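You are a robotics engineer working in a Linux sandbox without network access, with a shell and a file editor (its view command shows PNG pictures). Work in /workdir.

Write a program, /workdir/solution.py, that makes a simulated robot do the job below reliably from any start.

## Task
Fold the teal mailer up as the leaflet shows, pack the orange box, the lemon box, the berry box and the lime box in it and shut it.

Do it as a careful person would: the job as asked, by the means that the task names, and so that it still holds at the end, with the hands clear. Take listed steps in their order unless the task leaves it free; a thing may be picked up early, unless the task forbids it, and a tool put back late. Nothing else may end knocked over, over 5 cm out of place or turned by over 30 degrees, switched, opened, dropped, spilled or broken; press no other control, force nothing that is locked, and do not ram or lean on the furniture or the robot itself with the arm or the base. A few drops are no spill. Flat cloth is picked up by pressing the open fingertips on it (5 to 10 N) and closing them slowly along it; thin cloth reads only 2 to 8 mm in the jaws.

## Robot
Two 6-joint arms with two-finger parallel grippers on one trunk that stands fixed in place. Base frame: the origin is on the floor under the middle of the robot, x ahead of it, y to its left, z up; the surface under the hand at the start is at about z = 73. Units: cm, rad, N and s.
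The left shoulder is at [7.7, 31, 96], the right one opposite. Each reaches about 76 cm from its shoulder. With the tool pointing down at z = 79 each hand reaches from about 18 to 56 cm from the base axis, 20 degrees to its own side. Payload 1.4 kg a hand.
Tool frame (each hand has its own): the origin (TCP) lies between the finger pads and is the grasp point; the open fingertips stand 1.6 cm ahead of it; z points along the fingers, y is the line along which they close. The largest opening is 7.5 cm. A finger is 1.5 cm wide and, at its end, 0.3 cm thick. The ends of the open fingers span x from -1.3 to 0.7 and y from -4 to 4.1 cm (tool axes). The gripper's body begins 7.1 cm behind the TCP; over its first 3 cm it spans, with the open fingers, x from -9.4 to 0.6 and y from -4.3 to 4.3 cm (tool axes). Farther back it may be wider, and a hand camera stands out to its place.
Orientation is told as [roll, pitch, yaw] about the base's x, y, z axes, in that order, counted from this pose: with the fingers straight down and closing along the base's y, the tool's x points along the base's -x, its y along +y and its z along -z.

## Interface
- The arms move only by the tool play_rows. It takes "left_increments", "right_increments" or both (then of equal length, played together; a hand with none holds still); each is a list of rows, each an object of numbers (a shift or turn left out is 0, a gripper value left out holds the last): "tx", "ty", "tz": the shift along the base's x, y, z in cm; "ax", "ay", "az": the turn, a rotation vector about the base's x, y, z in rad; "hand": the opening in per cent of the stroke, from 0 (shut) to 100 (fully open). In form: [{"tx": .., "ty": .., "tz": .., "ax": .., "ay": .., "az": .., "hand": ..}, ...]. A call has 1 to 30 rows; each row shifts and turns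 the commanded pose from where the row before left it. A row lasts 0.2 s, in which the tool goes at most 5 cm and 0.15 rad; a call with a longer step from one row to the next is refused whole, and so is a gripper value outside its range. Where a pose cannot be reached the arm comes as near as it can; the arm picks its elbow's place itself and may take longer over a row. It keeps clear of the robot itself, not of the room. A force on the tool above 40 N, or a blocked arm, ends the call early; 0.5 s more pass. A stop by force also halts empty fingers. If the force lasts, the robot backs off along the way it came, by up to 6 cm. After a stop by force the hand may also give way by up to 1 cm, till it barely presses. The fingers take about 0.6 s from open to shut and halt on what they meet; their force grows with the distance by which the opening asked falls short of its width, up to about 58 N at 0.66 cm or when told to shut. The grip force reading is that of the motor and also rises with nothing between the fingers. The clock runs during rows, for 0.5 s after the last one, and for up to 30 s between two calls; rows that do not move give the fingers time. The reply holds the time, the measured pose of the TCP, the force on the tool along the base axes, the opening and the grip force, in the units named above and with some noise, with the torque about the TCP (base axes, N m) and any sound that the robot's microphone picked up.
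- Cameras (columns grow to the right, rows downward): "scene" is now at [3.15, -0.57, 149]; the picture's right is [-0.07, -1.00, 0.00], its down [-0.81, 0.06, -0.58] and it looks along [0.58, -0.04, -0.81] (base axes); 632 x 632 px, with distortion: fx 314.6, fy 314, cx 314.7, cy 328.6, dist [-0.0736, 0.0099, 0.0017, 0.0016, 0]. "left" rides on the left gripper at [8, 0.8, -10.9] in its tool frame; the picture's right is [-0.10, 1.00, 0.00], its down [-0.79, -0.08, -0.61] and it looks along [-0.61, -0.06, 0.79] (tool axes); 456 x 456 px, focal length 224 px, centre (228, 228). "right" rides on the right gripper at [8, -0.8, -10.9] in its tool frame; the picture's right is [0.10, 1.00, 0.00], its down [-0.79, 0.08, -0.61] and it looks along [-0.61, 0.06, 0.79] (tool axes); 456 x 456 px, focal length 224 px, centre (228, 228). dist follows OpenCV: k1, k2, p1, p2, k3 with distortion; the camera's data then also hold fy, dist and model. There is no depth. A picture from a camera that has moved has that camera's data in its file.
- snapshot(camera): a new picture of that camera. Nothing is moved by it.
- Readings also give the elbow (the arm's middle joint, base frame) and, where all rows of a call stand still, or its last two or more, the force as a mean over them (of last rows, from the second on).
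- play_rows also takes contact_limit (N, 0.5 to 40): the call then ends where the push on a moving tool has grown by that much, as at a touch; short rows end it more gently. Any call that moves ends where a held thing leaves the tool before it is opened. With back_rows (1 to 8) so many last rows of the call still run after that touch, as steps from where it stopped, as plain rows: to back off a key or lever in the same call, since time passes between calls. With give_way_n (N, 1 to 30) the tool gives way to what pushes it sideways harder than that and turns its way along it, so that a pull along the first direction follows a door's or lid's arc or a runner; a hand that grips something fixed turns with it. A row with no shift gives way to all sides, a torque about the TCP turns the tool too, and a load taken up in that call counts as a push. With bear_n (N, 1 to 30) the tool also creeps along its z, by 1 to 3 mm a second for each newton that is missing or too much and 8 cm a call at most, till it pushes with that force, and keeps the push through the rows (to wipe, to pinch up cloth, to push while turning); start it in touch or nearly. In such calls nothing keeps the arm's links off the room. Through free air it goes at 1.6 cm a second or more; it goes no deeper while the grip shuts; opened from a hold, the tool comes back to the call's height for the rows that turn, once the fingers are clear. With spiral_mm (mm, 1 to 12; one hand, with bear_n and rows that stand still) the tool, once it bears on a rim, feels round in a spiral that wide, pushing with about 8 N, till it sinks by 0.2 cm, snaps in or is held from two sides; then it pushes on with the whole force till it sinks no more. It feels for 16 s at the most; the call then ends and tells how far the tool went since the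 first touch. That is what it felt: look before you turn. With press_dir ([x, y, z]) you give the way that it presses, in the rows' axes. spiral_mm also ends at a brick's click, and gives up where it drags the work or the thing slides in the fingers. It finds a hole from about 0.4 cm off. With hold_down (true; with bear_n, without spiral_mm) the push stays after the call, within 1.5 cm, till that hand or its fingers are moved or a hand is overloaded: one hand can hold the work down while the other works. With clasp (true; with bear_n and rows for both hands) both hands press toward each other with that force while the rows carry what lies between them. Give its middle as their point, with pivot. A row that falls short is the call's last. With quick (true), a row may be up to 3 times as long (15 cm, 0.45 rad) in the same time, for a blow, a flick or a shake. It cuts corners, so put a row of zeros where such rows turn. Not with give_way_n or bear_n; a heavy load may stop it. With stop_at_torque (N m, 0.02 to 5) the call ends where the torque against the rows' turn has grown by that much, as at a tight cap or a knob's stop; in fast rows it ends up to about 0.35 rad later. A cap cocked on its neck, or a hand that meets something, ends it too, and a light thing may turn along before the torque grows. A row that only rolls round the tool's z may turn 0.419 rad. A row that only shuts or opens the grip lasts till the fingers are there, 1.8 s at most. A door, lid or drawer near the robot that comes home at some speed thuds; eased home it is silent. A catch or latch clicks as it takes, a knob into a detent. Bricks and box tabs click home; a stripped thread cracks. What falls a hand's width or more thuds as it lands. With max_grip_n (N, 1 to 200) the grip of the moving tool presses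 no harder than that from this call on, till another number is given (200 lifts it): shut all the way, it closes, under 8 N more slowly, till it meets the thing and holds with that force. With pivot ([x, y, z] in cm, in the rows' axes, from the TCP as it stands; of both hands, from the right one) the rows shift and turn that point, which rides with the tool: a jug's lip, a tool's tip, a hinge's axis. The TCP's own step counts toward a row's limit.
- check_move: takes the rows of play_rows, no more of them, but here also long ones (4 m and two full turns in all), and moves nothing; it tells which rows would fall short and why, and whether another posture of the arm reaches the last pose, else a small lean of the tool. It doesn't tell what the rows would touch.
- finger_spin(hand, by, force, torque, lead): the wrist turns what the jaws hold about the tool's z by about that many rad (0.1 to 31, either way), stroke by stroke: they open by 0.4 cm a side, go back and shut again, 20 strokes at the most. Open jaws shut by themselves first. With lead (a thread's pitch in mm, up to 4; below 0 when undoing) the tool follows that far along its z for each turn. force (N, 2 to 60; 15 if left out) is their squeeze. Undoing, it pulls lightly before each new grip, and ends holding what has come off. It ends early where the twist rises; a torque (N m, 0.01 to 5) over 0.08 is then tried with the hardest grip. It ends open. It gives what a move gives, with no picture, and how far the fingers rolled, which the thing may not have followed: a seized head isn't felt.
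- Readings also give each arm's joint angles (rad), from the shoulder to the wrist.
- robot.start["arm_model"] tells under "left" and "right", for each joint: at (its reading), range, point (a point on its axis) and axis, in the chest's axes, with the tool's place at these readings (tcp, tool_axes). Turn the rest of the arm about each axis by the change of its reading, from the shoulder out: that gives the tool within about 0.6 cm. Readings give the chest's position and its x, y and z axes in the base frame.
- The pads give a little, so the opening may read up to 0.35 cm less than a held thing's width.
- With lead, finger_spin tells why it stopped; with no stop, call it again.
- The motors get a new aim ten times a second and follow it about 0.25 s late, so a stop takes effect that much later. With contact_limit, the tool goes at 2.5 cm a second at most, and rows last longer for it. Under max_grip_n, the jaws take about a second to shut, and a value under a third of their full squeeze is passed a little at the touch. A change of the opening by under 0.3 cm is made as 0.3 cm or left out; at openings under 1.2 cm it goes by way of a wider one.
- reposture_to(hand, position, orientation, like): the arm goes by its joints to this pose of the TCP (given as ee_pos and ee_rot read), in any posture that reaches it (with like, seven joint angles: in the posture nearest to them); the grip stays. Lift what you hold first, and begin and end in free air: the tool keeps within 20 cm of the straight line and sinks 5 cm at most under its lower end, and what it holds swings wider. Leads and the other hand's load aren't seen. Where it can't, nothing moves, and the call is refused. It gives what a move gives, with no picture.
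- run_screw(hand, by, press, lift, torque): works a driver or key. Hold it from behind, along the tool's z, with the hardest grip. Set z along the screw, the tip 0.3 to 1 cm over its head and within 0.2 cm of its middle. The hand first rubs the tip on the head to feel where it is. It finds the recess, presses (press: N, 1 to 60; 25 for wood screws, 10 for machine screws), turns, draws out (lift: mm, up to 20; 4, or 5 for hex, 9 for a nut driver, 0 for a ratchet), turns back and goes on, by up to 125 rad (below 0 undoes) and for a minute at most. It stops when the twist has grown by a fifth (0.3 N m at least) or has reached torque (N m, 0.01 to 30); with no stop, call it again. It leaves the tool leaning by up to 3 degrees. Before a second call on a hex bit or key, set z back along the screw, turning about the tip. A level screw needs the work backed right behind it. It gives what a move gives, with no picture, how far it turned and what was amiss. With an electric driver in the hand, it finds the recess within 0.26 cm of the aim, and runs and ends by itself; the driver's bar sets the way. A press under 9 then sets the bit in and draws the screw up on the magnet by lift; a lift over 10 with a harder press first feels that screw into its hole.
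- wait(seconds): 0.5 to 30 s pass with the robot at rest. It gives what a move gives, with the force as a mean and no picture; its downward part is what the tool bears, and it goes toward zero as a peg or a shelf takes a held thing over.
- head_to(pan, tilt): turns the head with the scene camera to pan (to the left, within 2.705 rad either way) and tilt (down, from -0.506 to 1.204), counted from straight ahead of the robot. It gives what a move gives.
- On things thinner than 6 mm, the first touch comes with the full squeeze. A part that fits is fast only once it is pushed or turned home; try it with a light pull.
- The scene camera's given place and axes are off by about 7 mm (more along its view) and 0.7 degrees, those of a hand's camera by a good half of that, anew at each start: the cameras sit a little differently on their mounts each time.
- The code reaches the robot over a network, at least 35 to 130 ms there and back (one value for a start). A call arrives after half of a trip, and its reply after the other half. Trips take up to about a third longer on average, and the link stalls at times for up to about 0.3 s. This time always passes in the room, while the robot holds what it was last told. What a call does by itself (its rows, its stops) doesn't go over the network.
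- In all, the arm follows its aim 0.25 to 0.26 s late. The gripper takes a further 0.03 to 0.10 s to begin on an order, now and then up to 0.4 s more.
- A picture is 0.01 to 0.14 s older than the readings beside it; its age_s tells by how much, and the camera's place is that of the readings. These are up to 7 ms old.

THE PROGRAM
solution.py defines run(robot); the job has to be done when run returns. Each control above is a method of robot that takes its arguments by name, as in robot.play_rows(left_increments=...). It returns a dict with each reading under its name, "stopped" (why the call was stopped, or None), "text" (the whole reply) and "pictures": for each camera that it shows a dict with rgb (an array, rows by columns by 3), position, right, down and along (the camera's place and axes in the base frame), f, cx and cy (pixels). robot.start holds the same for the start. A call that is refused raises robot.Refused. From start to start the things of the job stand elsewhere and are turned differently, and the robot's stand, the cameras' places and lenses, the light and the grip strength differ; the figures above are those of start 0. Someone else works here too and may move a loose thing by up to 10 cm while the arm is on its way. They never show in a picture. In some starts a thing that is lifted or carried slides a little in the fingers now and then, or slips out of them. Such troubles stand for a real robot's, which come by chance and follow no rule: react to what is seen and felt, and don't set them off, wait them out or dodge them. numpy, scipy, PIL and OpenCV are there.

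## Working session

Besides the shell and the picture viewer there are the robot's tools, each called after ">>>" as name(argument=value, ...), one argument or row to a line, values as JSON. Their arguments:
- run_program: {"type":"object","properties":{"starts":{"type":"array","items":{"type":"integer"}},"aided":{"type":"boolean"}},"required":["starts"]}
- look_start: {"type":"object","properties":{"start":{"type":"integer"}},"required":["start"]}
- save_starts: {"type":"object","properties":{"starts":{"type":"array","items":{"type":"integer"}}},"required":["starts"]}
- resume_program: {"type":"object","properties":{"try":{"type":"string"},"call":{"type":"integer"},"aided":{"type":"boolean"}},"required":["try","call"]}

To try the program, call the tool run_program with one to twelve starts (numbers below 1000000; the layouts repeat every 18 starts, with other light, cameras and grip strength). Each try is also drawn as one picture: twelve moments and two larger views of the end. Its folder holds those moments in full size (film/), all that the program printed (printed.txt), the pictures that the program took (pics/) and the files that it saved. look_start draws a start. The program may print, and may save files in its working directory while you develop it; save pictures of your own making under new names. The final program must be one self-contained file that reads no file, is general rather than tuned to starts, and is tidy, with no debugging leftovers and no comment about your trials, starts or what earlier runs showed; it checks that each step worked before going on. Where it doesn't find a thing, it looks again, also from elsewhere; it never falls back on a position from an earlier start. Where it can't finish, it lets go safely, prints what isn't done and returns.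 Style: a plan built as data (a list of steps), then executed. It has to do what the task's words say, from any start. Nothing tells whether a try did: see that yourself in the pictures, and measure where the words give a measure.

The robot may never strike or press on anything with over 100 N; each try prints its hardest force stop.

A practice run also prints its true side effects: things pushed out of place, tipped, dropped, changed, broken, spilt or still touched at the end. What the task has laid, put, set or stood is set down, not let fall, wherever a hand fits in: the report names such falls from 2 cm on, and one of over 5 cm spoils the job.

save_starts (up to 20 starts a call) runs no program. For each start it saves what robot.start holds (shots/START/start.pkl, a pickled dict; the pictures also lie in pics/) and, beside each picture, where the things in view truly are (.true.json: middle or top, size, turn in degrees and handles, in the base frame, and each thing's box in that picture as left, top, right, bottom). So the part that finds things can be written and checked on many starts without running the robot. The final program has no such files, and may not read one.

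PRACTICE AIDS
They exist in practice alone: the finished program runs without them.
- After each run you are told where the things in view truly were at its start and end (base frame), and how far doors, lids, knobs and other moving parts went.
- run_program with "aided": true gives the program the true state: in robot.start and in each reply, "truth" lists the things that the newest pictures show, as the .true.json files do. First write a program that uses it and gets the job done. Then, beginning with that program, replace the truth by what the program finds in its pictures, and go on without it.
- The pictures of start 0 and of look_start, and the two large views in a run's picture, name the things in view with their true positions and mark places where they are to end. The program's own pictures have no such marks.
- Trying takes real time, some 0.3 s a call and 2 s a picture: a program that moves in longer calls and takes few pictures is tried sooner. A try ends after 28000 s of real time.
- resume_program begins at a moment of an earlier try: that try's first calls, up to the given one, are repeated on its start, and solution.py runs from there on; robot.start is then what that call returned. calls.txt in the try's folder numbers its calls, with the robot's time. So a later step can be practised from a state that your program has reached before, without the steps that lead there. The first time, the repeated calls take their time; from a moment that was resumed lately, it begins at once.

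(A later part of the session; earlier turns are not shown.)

```bash
cd /workdir && cat src/c_robot.py src/e_job.py
```

```text
# ---------------------------------------------------------------- the arms

TIP = np.array([0.0, 0.0, 1.6])                 # end of the shut fingers, tool frame
STROKE = 7.5
STIFFNESS = np.array([80.0, 70.0, 80.0, 10.0, 10.0, 10.0])              # N m / rad
FRICTION = np.array([0.004, 0.014, 0.0125, 0.009, 0.007, 0.0065])       # rad that a joint trails by
BACKLASH = np.array([0.0025, 0.001, 0.001, 0.001, 0.0017, 0.0015])      # rad that a link trails its motor by
SAG = np.array([0.0, -0.005, 0.003, 0.003, 0.0, 0.0])
MIDDLE = np.array([0.6, 0.6, 1.6, 0.9, 1.57, 0.0])                      # a posture to start searches from


class Pose:
    """Where the fingertip is to be, the tool's axes, and the force (N) and torque (N cm) it is to exert there.

    pace is the way (cm) per row on the straight line to this pose; with None the joints swing straight there.
    """

    def __init__(self, tip, axes, force=(0, 0, 0), opening=None, pace=2.0):
        self.tip, self.axes, self.opening, self.pace = np.array(tip, float), axes, opening, pace
        self.force = np.r_[force, np.zeros(6 - len(force))]

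    def shifted(self, shift, force=(0, 0, 0), opening=None, pace=2.0):
        return Pose(self.tip + shift, self.axes, force, opening, pace)

    def toward(self, other, share):
        axes = turn(share * turn_vector(other.axes @ self.axes.T)) @ self.axes
        return Pose(self.tip + share * (other.tip - self.tip), axes,
                    self.force + share * (other.force - self.force), other.opening)

    def rows_to(self, other, pace):
        """How many rows the way to another pose takes."""
        angle = np.linalg.norm(turn_vector(other.axes @ self.axes.T))
        return max(np.linalg.norm(other.tip - self.tip) / pace, angle / min(0.13, 0.04 + 0.045 * pace),
                   np.linalg.norm(other.force[:3] - self.force[:3]) / 8)


class Arm:
    """One arm: its calibration, its readings and what it was last told."""

    def __init__(self, start, side):
        self.side, self.chain = side, Chain(start, side)
        self.true, self.mount = self.chain, np.zeros(6)
        self.read(start)
        self.forget_aim()

    def read(self, reply):
        self.joints = np.array(reply[f"{self.side}_joint angles"], float)[JOINTS]
        self.opening = reply[f"{self.side}_opening"]
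        self.told = (np.array(reply[f"{self.side}_ee_pos"], float), read_rotation(reply[f"{self.side}_ee_rot"]))

    def forget_aim(self):
        """Take the arm's present place for its aim, as the robot does after a stop."""
        self.aim = self.told
        self.wanted, self.lead, self.trim = self.joints.copy(), np.zeros(6), np.zeros(6)
        self.force = np.zeros(6)

    def pose_at(self, joints):
        tcp, axes = self.true.pose(joints)
        return Pose(tcp + axes @ TIP, axes)

    @property
    def pose(self):
        return self.pose_at(self.joints)

    @property
    def goal(self):
        return self.pose_at(self.wanted).shifted(0, self.force)

    def solve(self, pose, near=None, margin=0.03):
        """The joint readings for a pose, or None where it is out of reach."""
        q, miss = self.true.solve(pose.tip - pose.axes @ TIP, pose.axes, MIDDLE if near is None else near)
        low, high = self.chain.limits.T
        inside = (q > low + margin).all() and (q < high - margin).all() and q[2] > 0.35 + margin
        return q if miss < 0.05 and inside else None

    def reaches(self, poses, margin=0.1):
        return all(self.solve(pose, margin=margin) is not None for pose in poses)

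    def easy_axes(self, points):
        """The most upright axes, the camera toward the shoulder, in which the fingertip gets to all the points."""
        away = np.mean(points, 0) - self.chain.points[0]
        yaw = np.degrees(np.arctan2(-away[1], -away[0]))
        for pitch in (0, 10, 20, 30, 38):
            axes = tool_axes(yaw, pitch)
            if self.reaches((Pose(point, axes) for point in points), 0.2):
                break
        return axes

    def tip_jacobian(self, joints):
        tcp, tool, points, axes = self.true.links(joints)
        return np.c_[np.cross(axes, tcp + tool @ TIP - points), axes].T

    def track(self, poses):
        """(joints, force, opening) for each row of the way through the poses."""
        rows, last, joints = [], self.goal, self.wanted
        for pose in poses:
            if pose.pace is None:
                first, joints = joints, self.reach(pose)
                way = [self.pose_at(first + k / 8 * (joints - first)) for k in range(9)]
                count = 1 + int(8 * max(a.rows_to(b, 4.0) for a, b in zip(way, way[1:])))
                rows += [(first + k / count * (joints - first), pose.force, pose.opening) for k in range(1, count + 1)]
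            else:
                count = 1 + int(last.rows_to(pose, pose.pace))
                for k in range(1, count + 1):
                    between = last.toward(pose, k / count)
                    joints = self.reach(between, joints)
                    rows.append((joints, between.force, between.opening))
            last = pose
        return rows

    def reach(self, pose, near=None):
        joints = self.solve(pose, near, margin=0.0)
        if joints is None:
            raise Trouble(f"the {self.side} hand cannot reach {pose.tip.round(1)}")
        return joints

    def advance(self, joints, force):
        """Move the aim so that the joints come to these angles against friction and a force; gives the step."""
        self.lead = np.clip(self.lead + 3 * (joints - self.wanted), -FRICTION, FRICTION)
        self.wanted, self.force = joints, force
        bend = self.tip_jacobian(joints).T @ force / 100 / STIFFNESS
        low, high = self.chain.limits.T
        aim = self.chain.pose(np.clip(joints + self.lead + self.trim + bend - SAG, low + 0.01, high - 0.01))
        step = np.r_[aim[0] - self.aim[0], turn_vector(aim[1] @ self.aim[1].T)]
        self.aim = aim
        return step


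def row_at(rows, share):
    """The row of (joints, force, opening) at a share of the way through a track."""
    place = max(share * len(rows) - 1, 0)
    (joints, force, _), after = rows[int(place)], rows[min(int(np.ceil(place)), len(rows) - 1)]
    return joints + place % 1 * (after[0] - joints), force + place % 1 * (after[1] - force), after[2]


class Rig:
    """The robot: moves the calibrated arms and takes pictures."""

    def __init__(self, robot):
        self.robot = robot
        self.arms = {side: Arm(robot.start, side) for side in SIDES}
        self.scene_error = np.zeros(6)
        self.reply = robot.start

    def take(self, reply):
        self.reply = reply
        for arm in self.arms.values():
            arm.read(reply)

    def play(self, tracks, **options):
        """Play rows of (joints, force, opening), for one arm or for both at once."""
        count = max(len(rows) for rows in tracks.values())
        played = {side: [] for side in tracks}
        for k in range(count):
            rows = {side: row_at(rows, (k + 1) / count) for side, rows in tracks.items()}
            steps = {side: self.arms[side].advance(*row[:2]) for side, row in rows.items()}
            parts = 1 + int(max(max(np.linalg.norm(s[:3]) / 4.9, np.linalg.norm(s[3:]) / 0.148) for s in steps.values()))
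            for side, step in steps.items():
                row = dict(zip(("tx", "ty", "tz", "ax", "ay", "az"), map(float, step / parts)))
                if rows[side][2] is not None:
                    row["hand"] = float(np.clip(100 * rows[side][2] / STROKE, 0, 100))
                played[side] += [row] * parts
        for first in range(0, max(map(len, played.values())), 30):
            reply = self.robot.play_rows(
                **{f"{side}_increments": rows[first:first + 30] for side, rows in played.items()}, **options)
            self.take(reply)
            if reply["stopped"] or "out of reach" in reply["text"]:
                for side in tracks:
                    self.arms[side].forget_aim()
                raise Trouble(f"a move was cut short: {reply['stopped'] or 'out of reach'}")

    def move(self, side, *poses, **options):
        self.move_both({side: poses}, **options)

    def wait(self, seconds):
        self.take(self.robot.wait(seconds=seconds))

    def move_both(self, paths, **options):
        for side, poses in paths.items():
            if poses[0].pace is None:
                self.arms[side].trim = np.zeros(6)
        self.play({side: self.arms[side].track(poses) for side, poses in paths.items()}, **options)

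    def move_together(self, stages):
        """Move hands through lists of poses, stage by stage, so that they begin and end each stage at once."""
        for paths in zip(*stages.values()):
            self.move_both(dict(zip(stages, paths)))

    def settle(self, *sides, within=0.12, tries=3):
        """Take out what the free hands still miss their goals by."""
        for _ in range(tries):
            arms = [self.arms[side] for side in sides]
            arms = [arm for arm in arms if np.linalg.norm(arm.pose.tip - arm.goal.tip) > within]
            if not arms:
                return
            for arm in arms:
                miss = arm.wanted - arm.joints
                moving = np.abs(miss) > 0.0015
                arm.trim = np.where(moving, arm.trim + miss * 0.8, arm.trim)
                arm.lead = np.where(moving & (miss * arm.lead < 0), 0.6 * FRICTION * np.sign(miss), arm.lead)
            self.play({arm.side: [(arm.wanted, arm.force, None)] for arm in arms})

    def look(self, camera):
        picture = self.robot.snapshot(camera=camera)["pictures"][camera]
        view = View(camera, picture)
        if camera in self.arms:
            view.ride_on(self.arms[camera])
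        self.place_camera(view)
        return view

    def place_camera(self, view):
        """Put a view's camera where the calibration has it."""
        position, axes = view.told
        if view.camera in self.arms:
            arm = self.arms[view.camera]
            tcp, tool = arm.true.pose(view.joints)
            view.position, view.axes = tcp + tool @ (position + arm.mount[:3]), tool @ turn(arm.mount[3:]) @ axes
        else:
            view.position, view.axes = position + self.scene_error[:3], turn(self.scene_error[3:]) @ axes


def tool_axes(yaw, pitch=0.0, lean=0.0, toward=0.0):
    """Fingers down with the camera on the side `yaw`, that side dipped by `pitch`, then leaned to point `toward`."""
    side = about(UP, toward) @ [1.0, 0.0, 0.0]
    return about(np.cross(side, UP), lean) @ about(UP, yaw) @ about([0, 1, 0], pitch) @ np.diag([1.0, -1.0, -1.0])


class Stance:
    """A way to hold a hand at the mailer. Places and angles are written for the right hand, mirrored for the left."""

    def __init__(self, mailer, side, yaw=0.0, pitch=0.0, lean=0.0, toward=90.0):
        sign, axes = SIDES[side], tool_axes(yaw, pitch, lean, toward)
        self.origin, self.frame = mailer.origin, mailer.axes * [sign, 1, 1]
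        self.axes = self.frame @ axes * [1, sign, 1]
        self.corner = 0.55 * np.clip(pitch / 10, -1, 1) * self.axes[:, 0]      # the fingertip's lower corner
        self.across = -self.frame @ axes[:, 1]

    def at(self, point, force=(0, 0, 0), opening=None, pace=2.0, finger=0.0):
        """The pose with the fingertip, or a finger that far along the jaws' line, at a point (u, v, height)."""
        lever, force = self.corner + finger * self.across, self.frame @ np.asarray(force, float)
        return Pose(self.origin + self.frame @ np.asarray(point, float) - lever, self.axes,
                    np.r_[force, np.cross(lever, force)], opening, pace)


# ---------------------------------------------------------------- the job

OTHER = {"left": "right", "right": "left"}
CENTRE = np.array([0.0, 6.0, 0.15])     # middle of the flat blank's upper face
FOLLOW = 0.8            # share of the fingers' way that a blank dragged by them goes
GAP = 7.8               # between the open fingertips


def stays(angle):
    """The angle that a crease springs back to from this one."""
    return 0.6 * (angle - 15)


def outside(mailer, side, panel, u, v, clear=0.4):
    """A point off a panel's outer face and the direction into that face, as the hand on that side sees them."""
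    rot, shift = mailer.frames()[panel]
    mirror = np.array([SIDES[side], 1, 1])
    point = mailer.local(rot @ (np.array([u, v, -clear]) * mirror) + shift)
    return point * mirror, rot[:, 2] @ mailer.axes * mirror


def grip_pose(place, half_turn, pitch, lean=0):
    """The pose that takes a box lying at (x, y, yaw) across its width."""
    x, y, yaw = place
    axes = tool_axes(yaw + half_turn, pitch, lean, yaw + half_turn + 90)
    middle = np.array([x, y, TABLE_Z + 1.15])
    return Pose(middle + axes[:, 2] * (0.6 - 0.55 * np.sin(np.radians(pitch))) / np.cos(np.radians(pitch)), axes)


class Job:
    def __init__(self, robot):
        self.rig = Rig(robot)
        self.mailer = None

    def note(self, *what):
        pass

    def rest_pose(self, side):
        return Pose([26, -26 * SIDES[side], 90], tool_axes(-110 * SIDES[side]), opening=0, pace=None)

    def rest(self, *sides):
        self.rig.move_both({side: [self.rest_pose(side)] for side in sides})

    def stroke(self, goal, spots):
        """Press fingertips on these spots of the flat blank and slide it toward a goal; it follows only in part."""
        paths = {}
        for side, spot in spots.items():
            arm, start, end = self.rig.arms[side], self.mailer.place(spot), goal.place(spot)
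            centre, swing = self.mailer.place(CENTRE), wrap(goal["yaw"] - self.mailer["yaw"])
            shift = goal.place(CENTRE) - centre
            way = [centre + t * shift + about(UP, t * swing) @ (start - centre) for t in np.linspace(0, 1 / FOLLOW, 7)]
            axes = arm.easy_axes(way)
            drags = [-8 * UP + 3.5 * unit(b - a) for a, b in zip(way, way[1:])]
            paths[side] = ([Pose(start + 7 * UP, axes, opening=0, pace=None)],
                           [Pose(start + UP, axes), Pose(start, axes, -2 * UP, pace=0.4), Pose(start, axes, -8 * UP)],
                           [Pose(point, axes, drag, pace=1.0) for point, drag in zip(way[1:], drags)],
                           [Pose(way[-1], axes, -8 * UP), Pose(way[-1], axes), Pose(way[-1] + 7 * UP, axes)])
        self.rig.move_together(paths)

    def square_up(self, x):
        for _ in range(12):
            mailer, final = self.mailer, Mailer({"x": x, "y": 0.0, "yaw": -90.0})
            swing, shift = wrap(final["yaw"] - mailer["yaw"]), final.place(CENTRE) - mailer.place(CENTRE)
            if abs(swing) < 3 and np.linalg.norm(shift) < 1.2:
                return
            if np.linalg.norm(shift) > 4:
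                shift *= min(1, 10 / np.linalg.norm(shift))
                side = "left" if (mailer.place(CENTRE) + shift / 2)[1] > 0 else "right"
                near = mailer.local([34, -6 * SIDES[side], TABLE_Z] - shift) - CENTRE
                spots, swing = {side: CENTRE + near * min(1, 5 / np.linalg.norm(near))}, 0
            else:
                swing = np.clip(swing, -35, 35)
                spots = {side: CENTRE + about(UP, -90 - mailer["yaw"] - swing / FOLLOW / 2) @ [11 * sign, 0, 0]
                         for side, sign in SIDES.items()}
            goal = mailer.but({"yaw": mailer["yaw"] + swing})
            corner = goal.origin + mailer.place(CENTRE) + shift - goal.place(CENTRE)
            self.stroke(goal.but({"x": corner[0], "y": corner[1]}), spots)
            self.rest(*spots)
            self.see()

    def pinch(self, side, panel, crease, way, length, least=8, target=45, press=14, bear=0.3):
        """Lift a flat panel's edge: one finger stands on the card, the other carries the edge round it.

        crease is the point (u, v) of the crease to work at, way the direction (degrees) from there to the edge.
        """
        rig, arm, first = self.rig, self.rig.arms[side], max(self.mailer[panel], 0.0)
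        out, yaw = about(UP, way)[:, 0], 0 if way else -90
        gap = GAP - 0.8
        behind = gap - length * np.cos(np.radians(first))
        anchor = np.r_[crease, 0.1] - behind * out

        def pose(roll, gap, force, share=0.0, opening=None, lift=0.0, pace=2.0):
            """The hand rolled about the standing finger; the other one takes a share of the force."""
            along = np.cos(np.radians(roll - 1.2)) * out + np.sin(np.radians(roll - 1.2)) * UP
            return Stance(self.mailer, side, yaw, max(pitch, np.interp(roll, (5, 25), (0, 28))), roll - 1.2, way).at(
                anchor + lift * UP + share * gap * along, -force * UP, opening, pace, out.sum() * gap * (share - 0.5))

        for pitch in range(least, 40, 4):
            if arm.reaches(pose(roll, GAP, 0, lift=lift) for roll in (0, 10, 20, 30) for lift in (0, 6)):
                break
        rig.move(side, pose(0, GAP, 0, opening=STROKE, lift=6, pace=None), pose(0, GAP, 0, lift=0.7), max_grip_n=9)
        rig.settle(side)
        rig.move(side, pose(0, GAP, 2, 0.5, pace=0.3), pose(0, GAP, press / 2, bear), pose(0, GAP, press, bear))
        rig.move(side, *[pose(0, gap, press, bear, gap - 2.8)] * 7)
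        first_gap = arm.opening
        rate = length / (length + behind)
        for angles in np.array_split(np.arange(first + 3, target + 1, 3.0), 3):
            path = []
            for angle in angles:
                roll = rate * (angle - first)
                gap = behind * np.cos(np.radians(roll)) + length * np.cos(np.radians(angle - roll))
                path.append(pose(roll, gap, min(press + roll, 21), 0, gap - 2.8))
            rig.move(side, *path)
            print(" p%d o%.1f>%.1f a%s" % (pitch, first_gap, arm.opening, tr(rig, panel)), end="")
            if arm.opening < gap - 2.2:
                break
        else:
            rig.wait(4)
        back = min(roll, rate * max(stays(target) - first, 0))
        rig.move(side, pose(back, gap, press), pose(back, GAP, 6, 0, STROKE), pose(back, GAP, 3), pose(back, GAP, 0, lift=0.5),
                 pose(back, GAP, 0, lift=4), pose(0, GAP, 0, lift=6))
        print(" ->", tr(rig, panel))

    def ramp(self, side, panel, *place):
        for _ in range(8):
            try:
                self.pinch(side, panel, *place)
            except Trouble as trouble:
                print(trouble)
                goal = self.rig.arms[side].goal
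                self.rig.move(side, goal.shifted(UP, opening=STROKE), goal.shifted(6 * UP))
            self.see()
            if self.mailer[panel] > 11:
                return
        raise Trouble(f"the edge of the {panel} panel did not come up")

    def hold(self, side, spot, stance, opening=0, force=12):
        """Press the card down at a spot (u, v) and stay there."""
        stance, spot = Stance(self.mailer, side, *stance), np.r_[spot, 0.15]
        above = stance.at(spot).shifted(-8 * stance.axes[:, 2], opening=opening, pace=None)
        self.rig.move(side, above, stance.at(spot + UP), stance.at(spot, -2 * UP, pace=0.4), stance.at(spot, -force * UP))

    def withdraw(self, side):
        """Ease off, back the hand out along its fingers and take it to its rest."""
        goal = self.rig.arms[side].goal
        self.rig.move(side, goal.shifted(0), goal.shifted(0.6 * UP), goal.shifted(0.6 * UP - 8 * goal.axes[:, 2]))
        self.rest(side)

    def arc(self, side, panel, keys, stiffness=0.0, step=5):
        """Poses of a fingertip that follows a panel's outer face; keys are (angle, u, v, clearance, *stance).

        The finger leans on the panel as hard as a crease of that stiffness (N cm per degree) pushes back.
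        """
        keys, poses, (_, crease, axis, _) = np.array(keys, float), [], PANELS[panel]
        for first, last in zip(keys, keys[1:]):
            for angle, u, v, clear, *stance in np.linspace(first, last, 2 + int(abs(last[0] - first[0]) / step))[1:]:
                point, inward = outside(self.mailer.but({panel: angle}), side, panel, u, v, clear)
                point[2] = max(point[2], 0.4)
                lever = np.linalg.norm(np.cross([SIDES[side] * u, v, 0] - crease, axis))
                push = stiffness * max(angle - max(self.mailer[panel], stays(angle)), 0) / lever
                poses.append(Stance(self.mailer, side, *stance).at(point, push * inward, opening=0, pace=0.8))
        return poses

    def grips(self, side, box, goal, pitches=(0, 12, 24, 36, 45)):
        """Ways to hold a box that reach both where it is and where it is to go: pairs of poses, the best first."""
        arm, found = self.rig.arms[side], []
        for lean, pitch, flip, turned in itertools.product((0, 10, -10), pitches, (0, 180), (0, 180)):
            pair = [grip_pose(place, half, pitch, lean) for place, half in ((box, flip), (goal, turned))]
            if all(arm.solve(pose.shifted(rise * UP), margin=0.1) is not None for pose in pair for rise in (0, 6)):
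                found.append(pair)
        return found

    def carry(self, side, take, put):
        rig, arm = self.rig, self.rig.arms[side]
        rig.move(side, take.shifted(7 * UP, opening=5.6, pace=None), take.shifted(2.5 * UP))
        rig.settle(side)
        rig.move(side, take.shifted(0, pace=1.0))
        rig.move(side, *[take.shifted(0, opening=0)] * 5, max_grip_n=15)
        self.note("gripped %.2f" % arm.opening)
        rig.move(side, take.shifted(3.5 * UP), put.shifted(3.5 * UP, pace=3.0), put.shifted(UP))
        rig.settle(side)
        rig.move(side, put.shifted(0, -UP, pace=0.4))
        rig.move(side, *[put.shifted(0, opening=5.0)] * 3, put.shifted(6 * UP), max_grip_n=200)
```

```bash
cd /workdir && cat dev/dbg.py dev/base.py dev/x1.py dev/x4.py dev/x5.py dev/mk.sh
```

```text
import pickle, time
LOG=[]; TRUTH={}
SHORT={'front wall':'front','back wall':'back','lid':'lid','tuck flap':'tuck'}
for _s in SIDES:
    SHORT.update({f'{_s} front ear':f'{_s} front ear',f'{_s} back ear':f'{_s} back ear',f'{_s} outer wall':f'{_s} outer',f'{_s} wall top':f'{_s} rim',f'{_s} inner wall':f'{_s} inner',f'{_s} lid wing':f'{_s} wing'})
def truth_of(reply):
    v={}
    for t in reply.get('truth') or []:
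        if t['name']=='teal mailer': v.update(x=t['centre'][0],y=t['centre'][1],yaw=t['yaw'],tilt=t['tilt'],z=t['centre'][2])
        elif t['name'][12:] in SHORT: v[SHORT[t['name'][12:]]]=t['now']
    return v
def brief(v):
    ab=lambda k:''.join(w[0] for w in k.split()) if ' ' in k else k
    return ' '.join(f'{ab(k)}={x:g}' for k,x in v.items() if abs(x)>=2 and k!='z' or k=='y')
def show(rig,m,tag,sides=('left','right')):
    s=f"{tag} t{rig.reply['time_s']:.0f}"
    for h in sides:
        a=rig.arms[h]
        s+=f" {h[0].upper()}{np.round(m.local(a.pose.tip),2)} e{np.round((a.pose.tip-a.goal.tip)@m.axes,1)} F{np.round(np.array(rig.reply[h+'_contact_force'])@m.axes).astype(int)}"
    snd=[str(v) for k,v in rig.reply.items() if 'sound' in k or 'hear' in k]
    print(s,'|',brief(truth_of(rig.reply)),*snd)
def why(rig):
    t=rig.reply['text']; i=t.find('out of reach'); return t[i:i+160].split('\n')[0] if i>=0 else str(rig.reply['stopped'])
def tr(rig,*keys):
    t=truth_of(rig.reply); return ' '.join('%g'%t.get(k,np.nan) for k in keys)
class Counting:
    def __init__(s,robot,n): s.robot,s.n,s.start,s.Refused=robot,n,robot.start,robot.Refused
    def __getattr__(s,k):
        f=getattr(s.robot,k)
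        def g(**kw):
            s.n+=1; r=f(**kw)
            TRUTH.update(truth_of(r))
            if k=='play_rows':
                LOG.append((s.n,kw,r)); del LOG[:-3]
                if r['stopped']:
                    for n,a,b in LOG:
                        for h in SIDES:
                            if h+'_increments' in a:
                                R=a[h+'_increments']; print('   dbg',n,h,len(R),[[round(x[c],1) for c in('tx','ty','tz')] for x in R[:4]],b[h+'_ee_pos'],b[h+'_contact_force'],b[h+'_opening'],b[h+'_gripper_force'])
            for key,v in r.items():
                if ('sound' in key or 'hear' in key or 'micro' in key) and v: print('   SOUND',key,v)
            for line in r.get('text','').split('\n'):
                if any(w in line for w in('click','thud','crack','sound','snap ')): print('   TEXT',line[:150])
            return r
        return g
import io,base64
import sys
def flat(o):
    if type(o).__name__ in('Job','DevJob','Rig','Arm','Chain','Mailer','Pose','Stance','Box','Table'): return ('@',type(o).__name__,{k:flat(v) for k,v in o.__dict__.items() if k not in('robot','reply','views')})
    if isinstance(o,dict): return {k:flat(v) for k,v in o.items()}
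    if isinstance(o,list): return [flat(v) for v in o]
    return o
def unflat(o):
    if isinstance(o,tuple) and len(o)==3 and isinstance(o[0],str) and o[0]=='@':
        x=object.__new__(globals()[o[1]]); x.__dict__.update({k:unflat(v) for k,v in o[2].items()}); return x
    if isinstance(o,dict): return {k:unflat(v) for k,v in o.items()}
    if isinstance(o,list): return [unflat(v) for v in o]
    return o
def drive(robot,cls,plan,stop=None):
    ck=pickle.loads(base64.b64decode(CK)) if CK else None
    robot=Counting(robot,ck['n'] if ck else 0)
    if ck: job=unflat(ck['job']); job.rig.robot=robot; job.rig.reply=robot.start; first=ck['k']
    else: job=cls(robot); first=0
    for k,step in list(enumerate(plan))[first:stop]:
        pickle.dump(dict(n=robot.n,k=k,job=flat(job)),open(f'ck{k}.pkl','wb'))
        print(f"[{k} c{robot.n}]",*step[:3],end=' ' if step[0] in('pinch','see','rest','hold','withdraw') else '\n')
        try: getattr(job,step[0])(*step[1:])
        except Trouble as e:
            print('TROUBLE',str(e)[:60],why(job.rig)[:150]); break
    else:
        k=len(plan[:stop]); pickle.dump(dict(n=robot.n,k=k,job=flat(job)),open(f'ck{k}.pkl','wb')); print(f'[{k} call {robot.n}] end')
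    return job
class DevJob(Job):
    def note(self,tag,*keys):
        s=''
        for h,a in self.rig.arms.items():
            p=self.mailer.local(a.pose.tip)
            if abs(p[0])<22 and p[1]>-13 and (h!=getattr(self,'holder',0)): s+=' %s(%.1f %.1f %.1f|%.1f %.1f %.1f o%.1f g%.0f F%.0f %.0f %.0f)'%(h[0].upper(),*p,*((a.pose.tip-a.goal.tip)@self.mailer.axes),a.opening,self.rig.reply[h+'_gripper_force'],*(np.array(self.rig.reply[h+'_contact_force'])@self.mailer.axes))
        t=truth_of(self.rig.reply)
        print('  ',tag,s,tr(self.rig,*keys) if keys else brief(t))
    def survey(self):
        rig=self.rig; self.rest(*SIDES)
        sv=rig.look('scene'); m,sc=find_blank(sv); views=[sv]
        for h in SIDES:
            for u,v,z,*st in ((0,0,17,-90,0,0,0),(5,12,12,-90,0,10,0),(3,2,10,0,0,0,0),(10,0,12,30,20,0,0),(6,-3,11,-120,0,25,180)):
                p=Stance(m,h,*st).at([u,v,z],opening=STROKE,pace=None)
                if rig.arms[h].solve(p) is None: print('skip',h,u,v); continue
                rig.move(h,p); views.append(rig.look(h))
            self.rest(h)
        m,mi=calibrate(rig,views,m); self.mailer=m; rig.look('scene'); t=truth_of(rig.reply)
        print('cal',[(len(k),round(float(np.median(abs(k))),2)) for k in mi],brief(m.values)[:60],'truth',brief(t))
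        self.gauge=(m['yaw']-t['yaw'],np.array([t['x'],t['y'],0]),np.array([m['x'],m['y'],0]))
    def see(self,snap=True):
        if snap: self.rig.look('scene')
        t=dict(TRUTH); g=self.gauge; t0=dict(t)
        if 'x' in t:
            p=about(UP,g[0])@(np.array([t['x'],t['y'],0])-g[1])+g[2]; t.update(x=p[0],y=p[1],yaw=t['yaw']+g[0])
        self.mailer=self.mailer.but({k:v for k,v in t.items() if k not in('z','tilt')}); print('   see',brief(t0))
    def box(self,name):
        self.rig.look('scene'); g=self.gauge
        t=[t for t in self.rig.reply['truth'] if t['name']==name+' box'][0]
        p=about(UP,g[0])@(np.array([*t['centre'][:2],0])-g[1])+g[2]; return (p[0],p[1],t['yaw']+g[0])
    def park(self,name,goal):
        b=self.box(name); side='left' if b[1]>0 else 'right'
        self.carry(side,*self.grips(side,b,goal)[0]); self.rest(side); print('  ',np.round(self.box(name),1))
    def hold(self,side,*a,**k):
        self.holder=side; Job.hold(self,side,*a,**k)
    def withdraw(self,side):
        self.holder=0; Job.withdraw(self,side)
    def go(self,side,panel,keys,note=True,k=0.0,show=()):
        for a,b in zip(keys,keys[1:]):
            self.rig.move(side,*self.arc(side,panel,[a,b],k))
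            if note: self.note('%d'%b[0],*show)
    def pause(self,s): self.rig.take(self.rig.robot.wait(seconds=s))
    def peek(self,*cams):
        t={}
        for c in cams or ('scene',): self.rig.look(c); t.update(truth_of(self.rig.reply))
        print('   peek',brief(t))
    def set(self,d): self.mailer=self.mailer.but(d)
def wedge(self):
    rig,m=self.rig,self.mailer
    st=Stance(m,'right',-90,0,55,180)
    rig.move('right',st.at([14.5,14.5,6],opening=0,pace=None),st.at([13.5,14.5,1.0]),max_grip_n=200)
    rig.settle('right')
    rig.move('right',st.at([13.5,14.5,0.25],-1*UP,pace=.4),st.at([11,14.5,0.25],-1*UP,pace=.6),st.at([8.6,14.5,0.4],pace=.6))
    self.go('right','back',[(0,8.6,14.5,0,-90,0,55,180),(15,8.3,14.5,0,-90,0,58,180),(50,8.3,14,0,-90,0,60,180),(80,8.3,13.5,.1,-90,-5,55,180),(100,8.3,13,.1,-90,-5,50,180),(125,8.3,13,0,-90,0,45,180)],0,.15)
    self.pause(6)
    self.go('right','back',[(125,8.3,13,0,-90,0,45,180),(90,8.3,13,.2,-90,-5,50,180),(62,8.3,13,.7,-90,-10,58,180)],0); self.note('back')
def stage2(self):
    K=[(60,8.3,13,.8,-90,-10,58,180),(62,5,11,1.2,-90,-14,60,180),(90,5,11,.4,-90,-5,55,180),(125,5,11,.2,-90,0,45,180),(151,5,11,.1,-90,10,35,180)]
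    self.go('right','back',K,0,.15); self.pause(10); self.note('top')
    self.go('right','back',K[:1:-1]+[(70,5,11,.6,-90,-5,50,180)],0)
    g=self.rig.arms['right'].goal
    self.rig.move('right',g.shifted(self.mailer.axes@[9,0,5])); self.note('out')
def front(self):
    rig,m=self.rig,self.mailer
    st=Stance(m,'right',0,35,25,90)
    rig.move('right',st.at([5.5,-11.5,6],opening=0,pace=None),st.at([5.5,-11,.55])); rig.settle('right')
    rig.move('right',st.at([5.5,-9.1,.55],pace=.5)); self.note('in')
    K=[(20,5.5,-9.05,.9,0,35,25,90),(45,5.5,-8.5,.5,0,35,25,90),(65,5.5,-8.4,.35,0,35,25,90),(90,5.5,-8.4,.35,0,35,20,90),(130,5.5,-8.7,.3,0,35,15,90),(152,5.5,-8.8,.2,0,35,15,90)]
    self.go('right','front',K,1,.15); self.pause(10); self.note('top'); self.go('right','front',K[:2:-1]+[(70,5.5,-8.4,.35,0,35,20,90)],0)
    self.rig.move('right',self.rig.arms['right'].goal.shifted(7*UP)); self.note('out')
DevJob.wedge=wedge; DevJob.stage2=stage2; DevJob.front=front
PLAN=[()]*3+[('ramp','right','front',(3,-4.89),-90,5.0),('ramp','right','right wing',(7.46,15.8),0,4.12),('rest','right'),('see',),
 ('hold','left',(6,-3),(0,38,33,90),0,15),('wedge',),('withdraw','left'),('see',),('hold','left',(17.3,0),(0,38,0,90),STROKE,22),('stage2',),('withdraw','left'),('rest','right'),('see',),
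 ('hold','left',(6,1.5),(0,35,12,90),0,15),('front',),('withdraw','left'),('rest','right'),('see',)]
def run(robot): drive(robot,DevJob,PLAN)
KB=[(-22,11.6,5.9,.5,187,-31,8,-90),(0,11.6,5.9,.4,187,-31,8,-90),(25,11.6,6.2,.4,187,-31,-8,-90),(60,11.6,6.5,.3,187,-29,-27,-90),(90,11.6,6.4,.3,187,-27,-31,-90),(134,11.6,5.7,.4,187,-24,-31,-90)]
KF=[(-22,11.6,-5.9,.5,187,-24,22,90),(0,11.6,-5.9,.4,187,-24,22,90),(25,11.6,-6.2,.4,187,-24,18,90),(60,11.6,-6.5,.3,187,-24,10,90),(90,11.6,-6.4,.3,187,-24,5,90),(134,11.6,-5.7,.4,187,-24,0,90)]
def ear(self,side,which):
    rig,m=self.rig,self.mailer; K=KB if which=='back' else KF; panel=f'{side} {which} ear'
    p,_=outside(m.but({panel:K[0][0]}),side,panel,*K[0][1:4]); st=Stance(m,side,*K[0][4:]); p[2]=max(p[2],.8)
    rig.move(side,st.at(p+[5,0,6],opening=0,pace=None),st.at(p+[2,0,1]),st.at(p,pace=1)); rig.settle(side); self.note('in',panel,which)
    self.go(side,panel,K[:2],0,.045); self.go(side,panel,K[1:],1,.045,(panel,which)); rig.wait(6)
    B=[K[5],(90,*K[5][1:4],*K[4][4:]),(60,*K[5][1:4],*K[4][4:])]
    self.go(side,panel,B,0)
    g=rig.arms[side].goal; rig.move(side,g.shifted(st.frame@[3,0,2]),g.shifted(st.frame@[6,0,7])); self.note('out',panel,which)
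DevJob.ear=ear
PLAN=[()]*21+[('set',{'front':83.7})]
for s in ('right','left'):
    PLAN+=[('hold',OTHER[s],(17.3,0),(0,38,0,90),STROKE,22),('ear',s,'back'),('ear',s,'front'),('withdraw',OTHER[s]),('rest',s),('see',)]
def run(robot): drive(robot,DevJob,PLAN)
# outer, fold, along the inner, clear, pitch, lean, gap of the second finger to the wall
KS=[(3,22,1.9,.5,0,50,None),(20,30,2.1,.35,0,50,None),(50,32,2.5,.25,8,52,None),(82,38,2.8,.15,22,50,None),(93,68,2.9,.1,34,36,.6),(92,95,3.0,.1,38,18,.2),(90,125,3.15,.1,38,3,.1),(90,155,3.5,.05,38,0,.1),(90,178,3.9,0,38,0,.05)]
def side_pose(m,side,key,v=-1.0):
    outer,fold,along,clear,pitch,lean,room=key
    mm=m.but({f'{side} outer':outer,f'{side} rim':fold/2,f'{side} inner':fold/2})
    p,n=outside(mm,side,f'{side} inner',13.76+along,v,clear); p[2]=max(p[2],.3)
    op=0 if room is None else (SIDE_U+.1+room-p[0])/np.cos(np.radians(lean))
    return mm,Stance(m,side,-90,pitch,lean,180).at(p,n*min(.9,.3+outer/120)-UP*np.interp(fold,(125,178),(0,4)),op,.7,-op/2),op
def roll(self,side):
    rig,m=self.rig,self.mailer
    st=Stance(m,side,-90,0,50,180)
    rig.move(side,st.at([21.5,-1,6],opening=0,pace=None),st.at([20.5,-1,1.0]),max_grip_n=200); rig.settle(side)
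    rig.move(side,st.at([20,-1,.3],-.5*UP,pace=.4),st.at([17,-1,.3],-.5*UP,pace=.6))
    P=(f'{side} outer',f'{side} rim',f'{side} inner',f'{side} front ear',f'{side} back ear','front','back')
    self.note('in',*P)
    K=np.array([[-9 if x is None else x for x in k] for k in KS],float)
    for a,b in zip(K,K[1:]):
        poses=[]
        for t in np.linspace(0,1,6)[1:]:
            k=list(a+t*(b-a)); k[-1]=None if b[-1]<0 else (b[-1] if a[-1]<0 else k[-1])
            poses.append(side_pose(m,side,k)[1])
        rig.move(side,*poses); b[1]>100 and self.note('%d/%d'%tuple(b[:2]),*P)
    g=rig.arms[side].goal
    for grip,down in ((4,6),(8,10),(15,15),(30,22)):
        rig.move(side,*[g.shifted(0,-down*UP,opening=0)]*5,max_grip_n=grip); self.note('squeezed',*P)
    rig.move(side,*[g.shifted(0,opening=2.5)]*3,g.shifted(-7*g.axes[:,2])); rig.look(side)
DevJob.roll=roll
PLAN=[()]*34+[('ramp','right','right inner',(13.5,-.3),0,5.08,32,39),('rest','right'),('see',),('hold','left',(3.3,0),(-90,34,16,180),0,14),('roll','right'),('withdraw','left'),('rest','right'),('see',)]
def run(robot): drive(robot,DevJob,PLAN)
#!/bin/sh
# mk.sh experiment [run step]
cd /workdir
cat src/[a-y]_*.py dev/dbg.py > solution.py
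python - "$2" "$3" >> solution.py <<'P'
import sys,base64,glob,pickle
if sys.argv[1]:
    f=glob.glob(f'runs/{int(sys.argv[1]):03d}_*/ck{sys.argv[2]}.pkl')[0]; b=open(f,'rb').read()
    print('CK=',repr(base64.b64encode(b).decode())); print(f,'call',pickle.loads(b)['n'],file=sys.stderr)
else: print('CK=None')
P
cat dev/base.py "$1" >> solution.py
python -m py_compile solution.py
```

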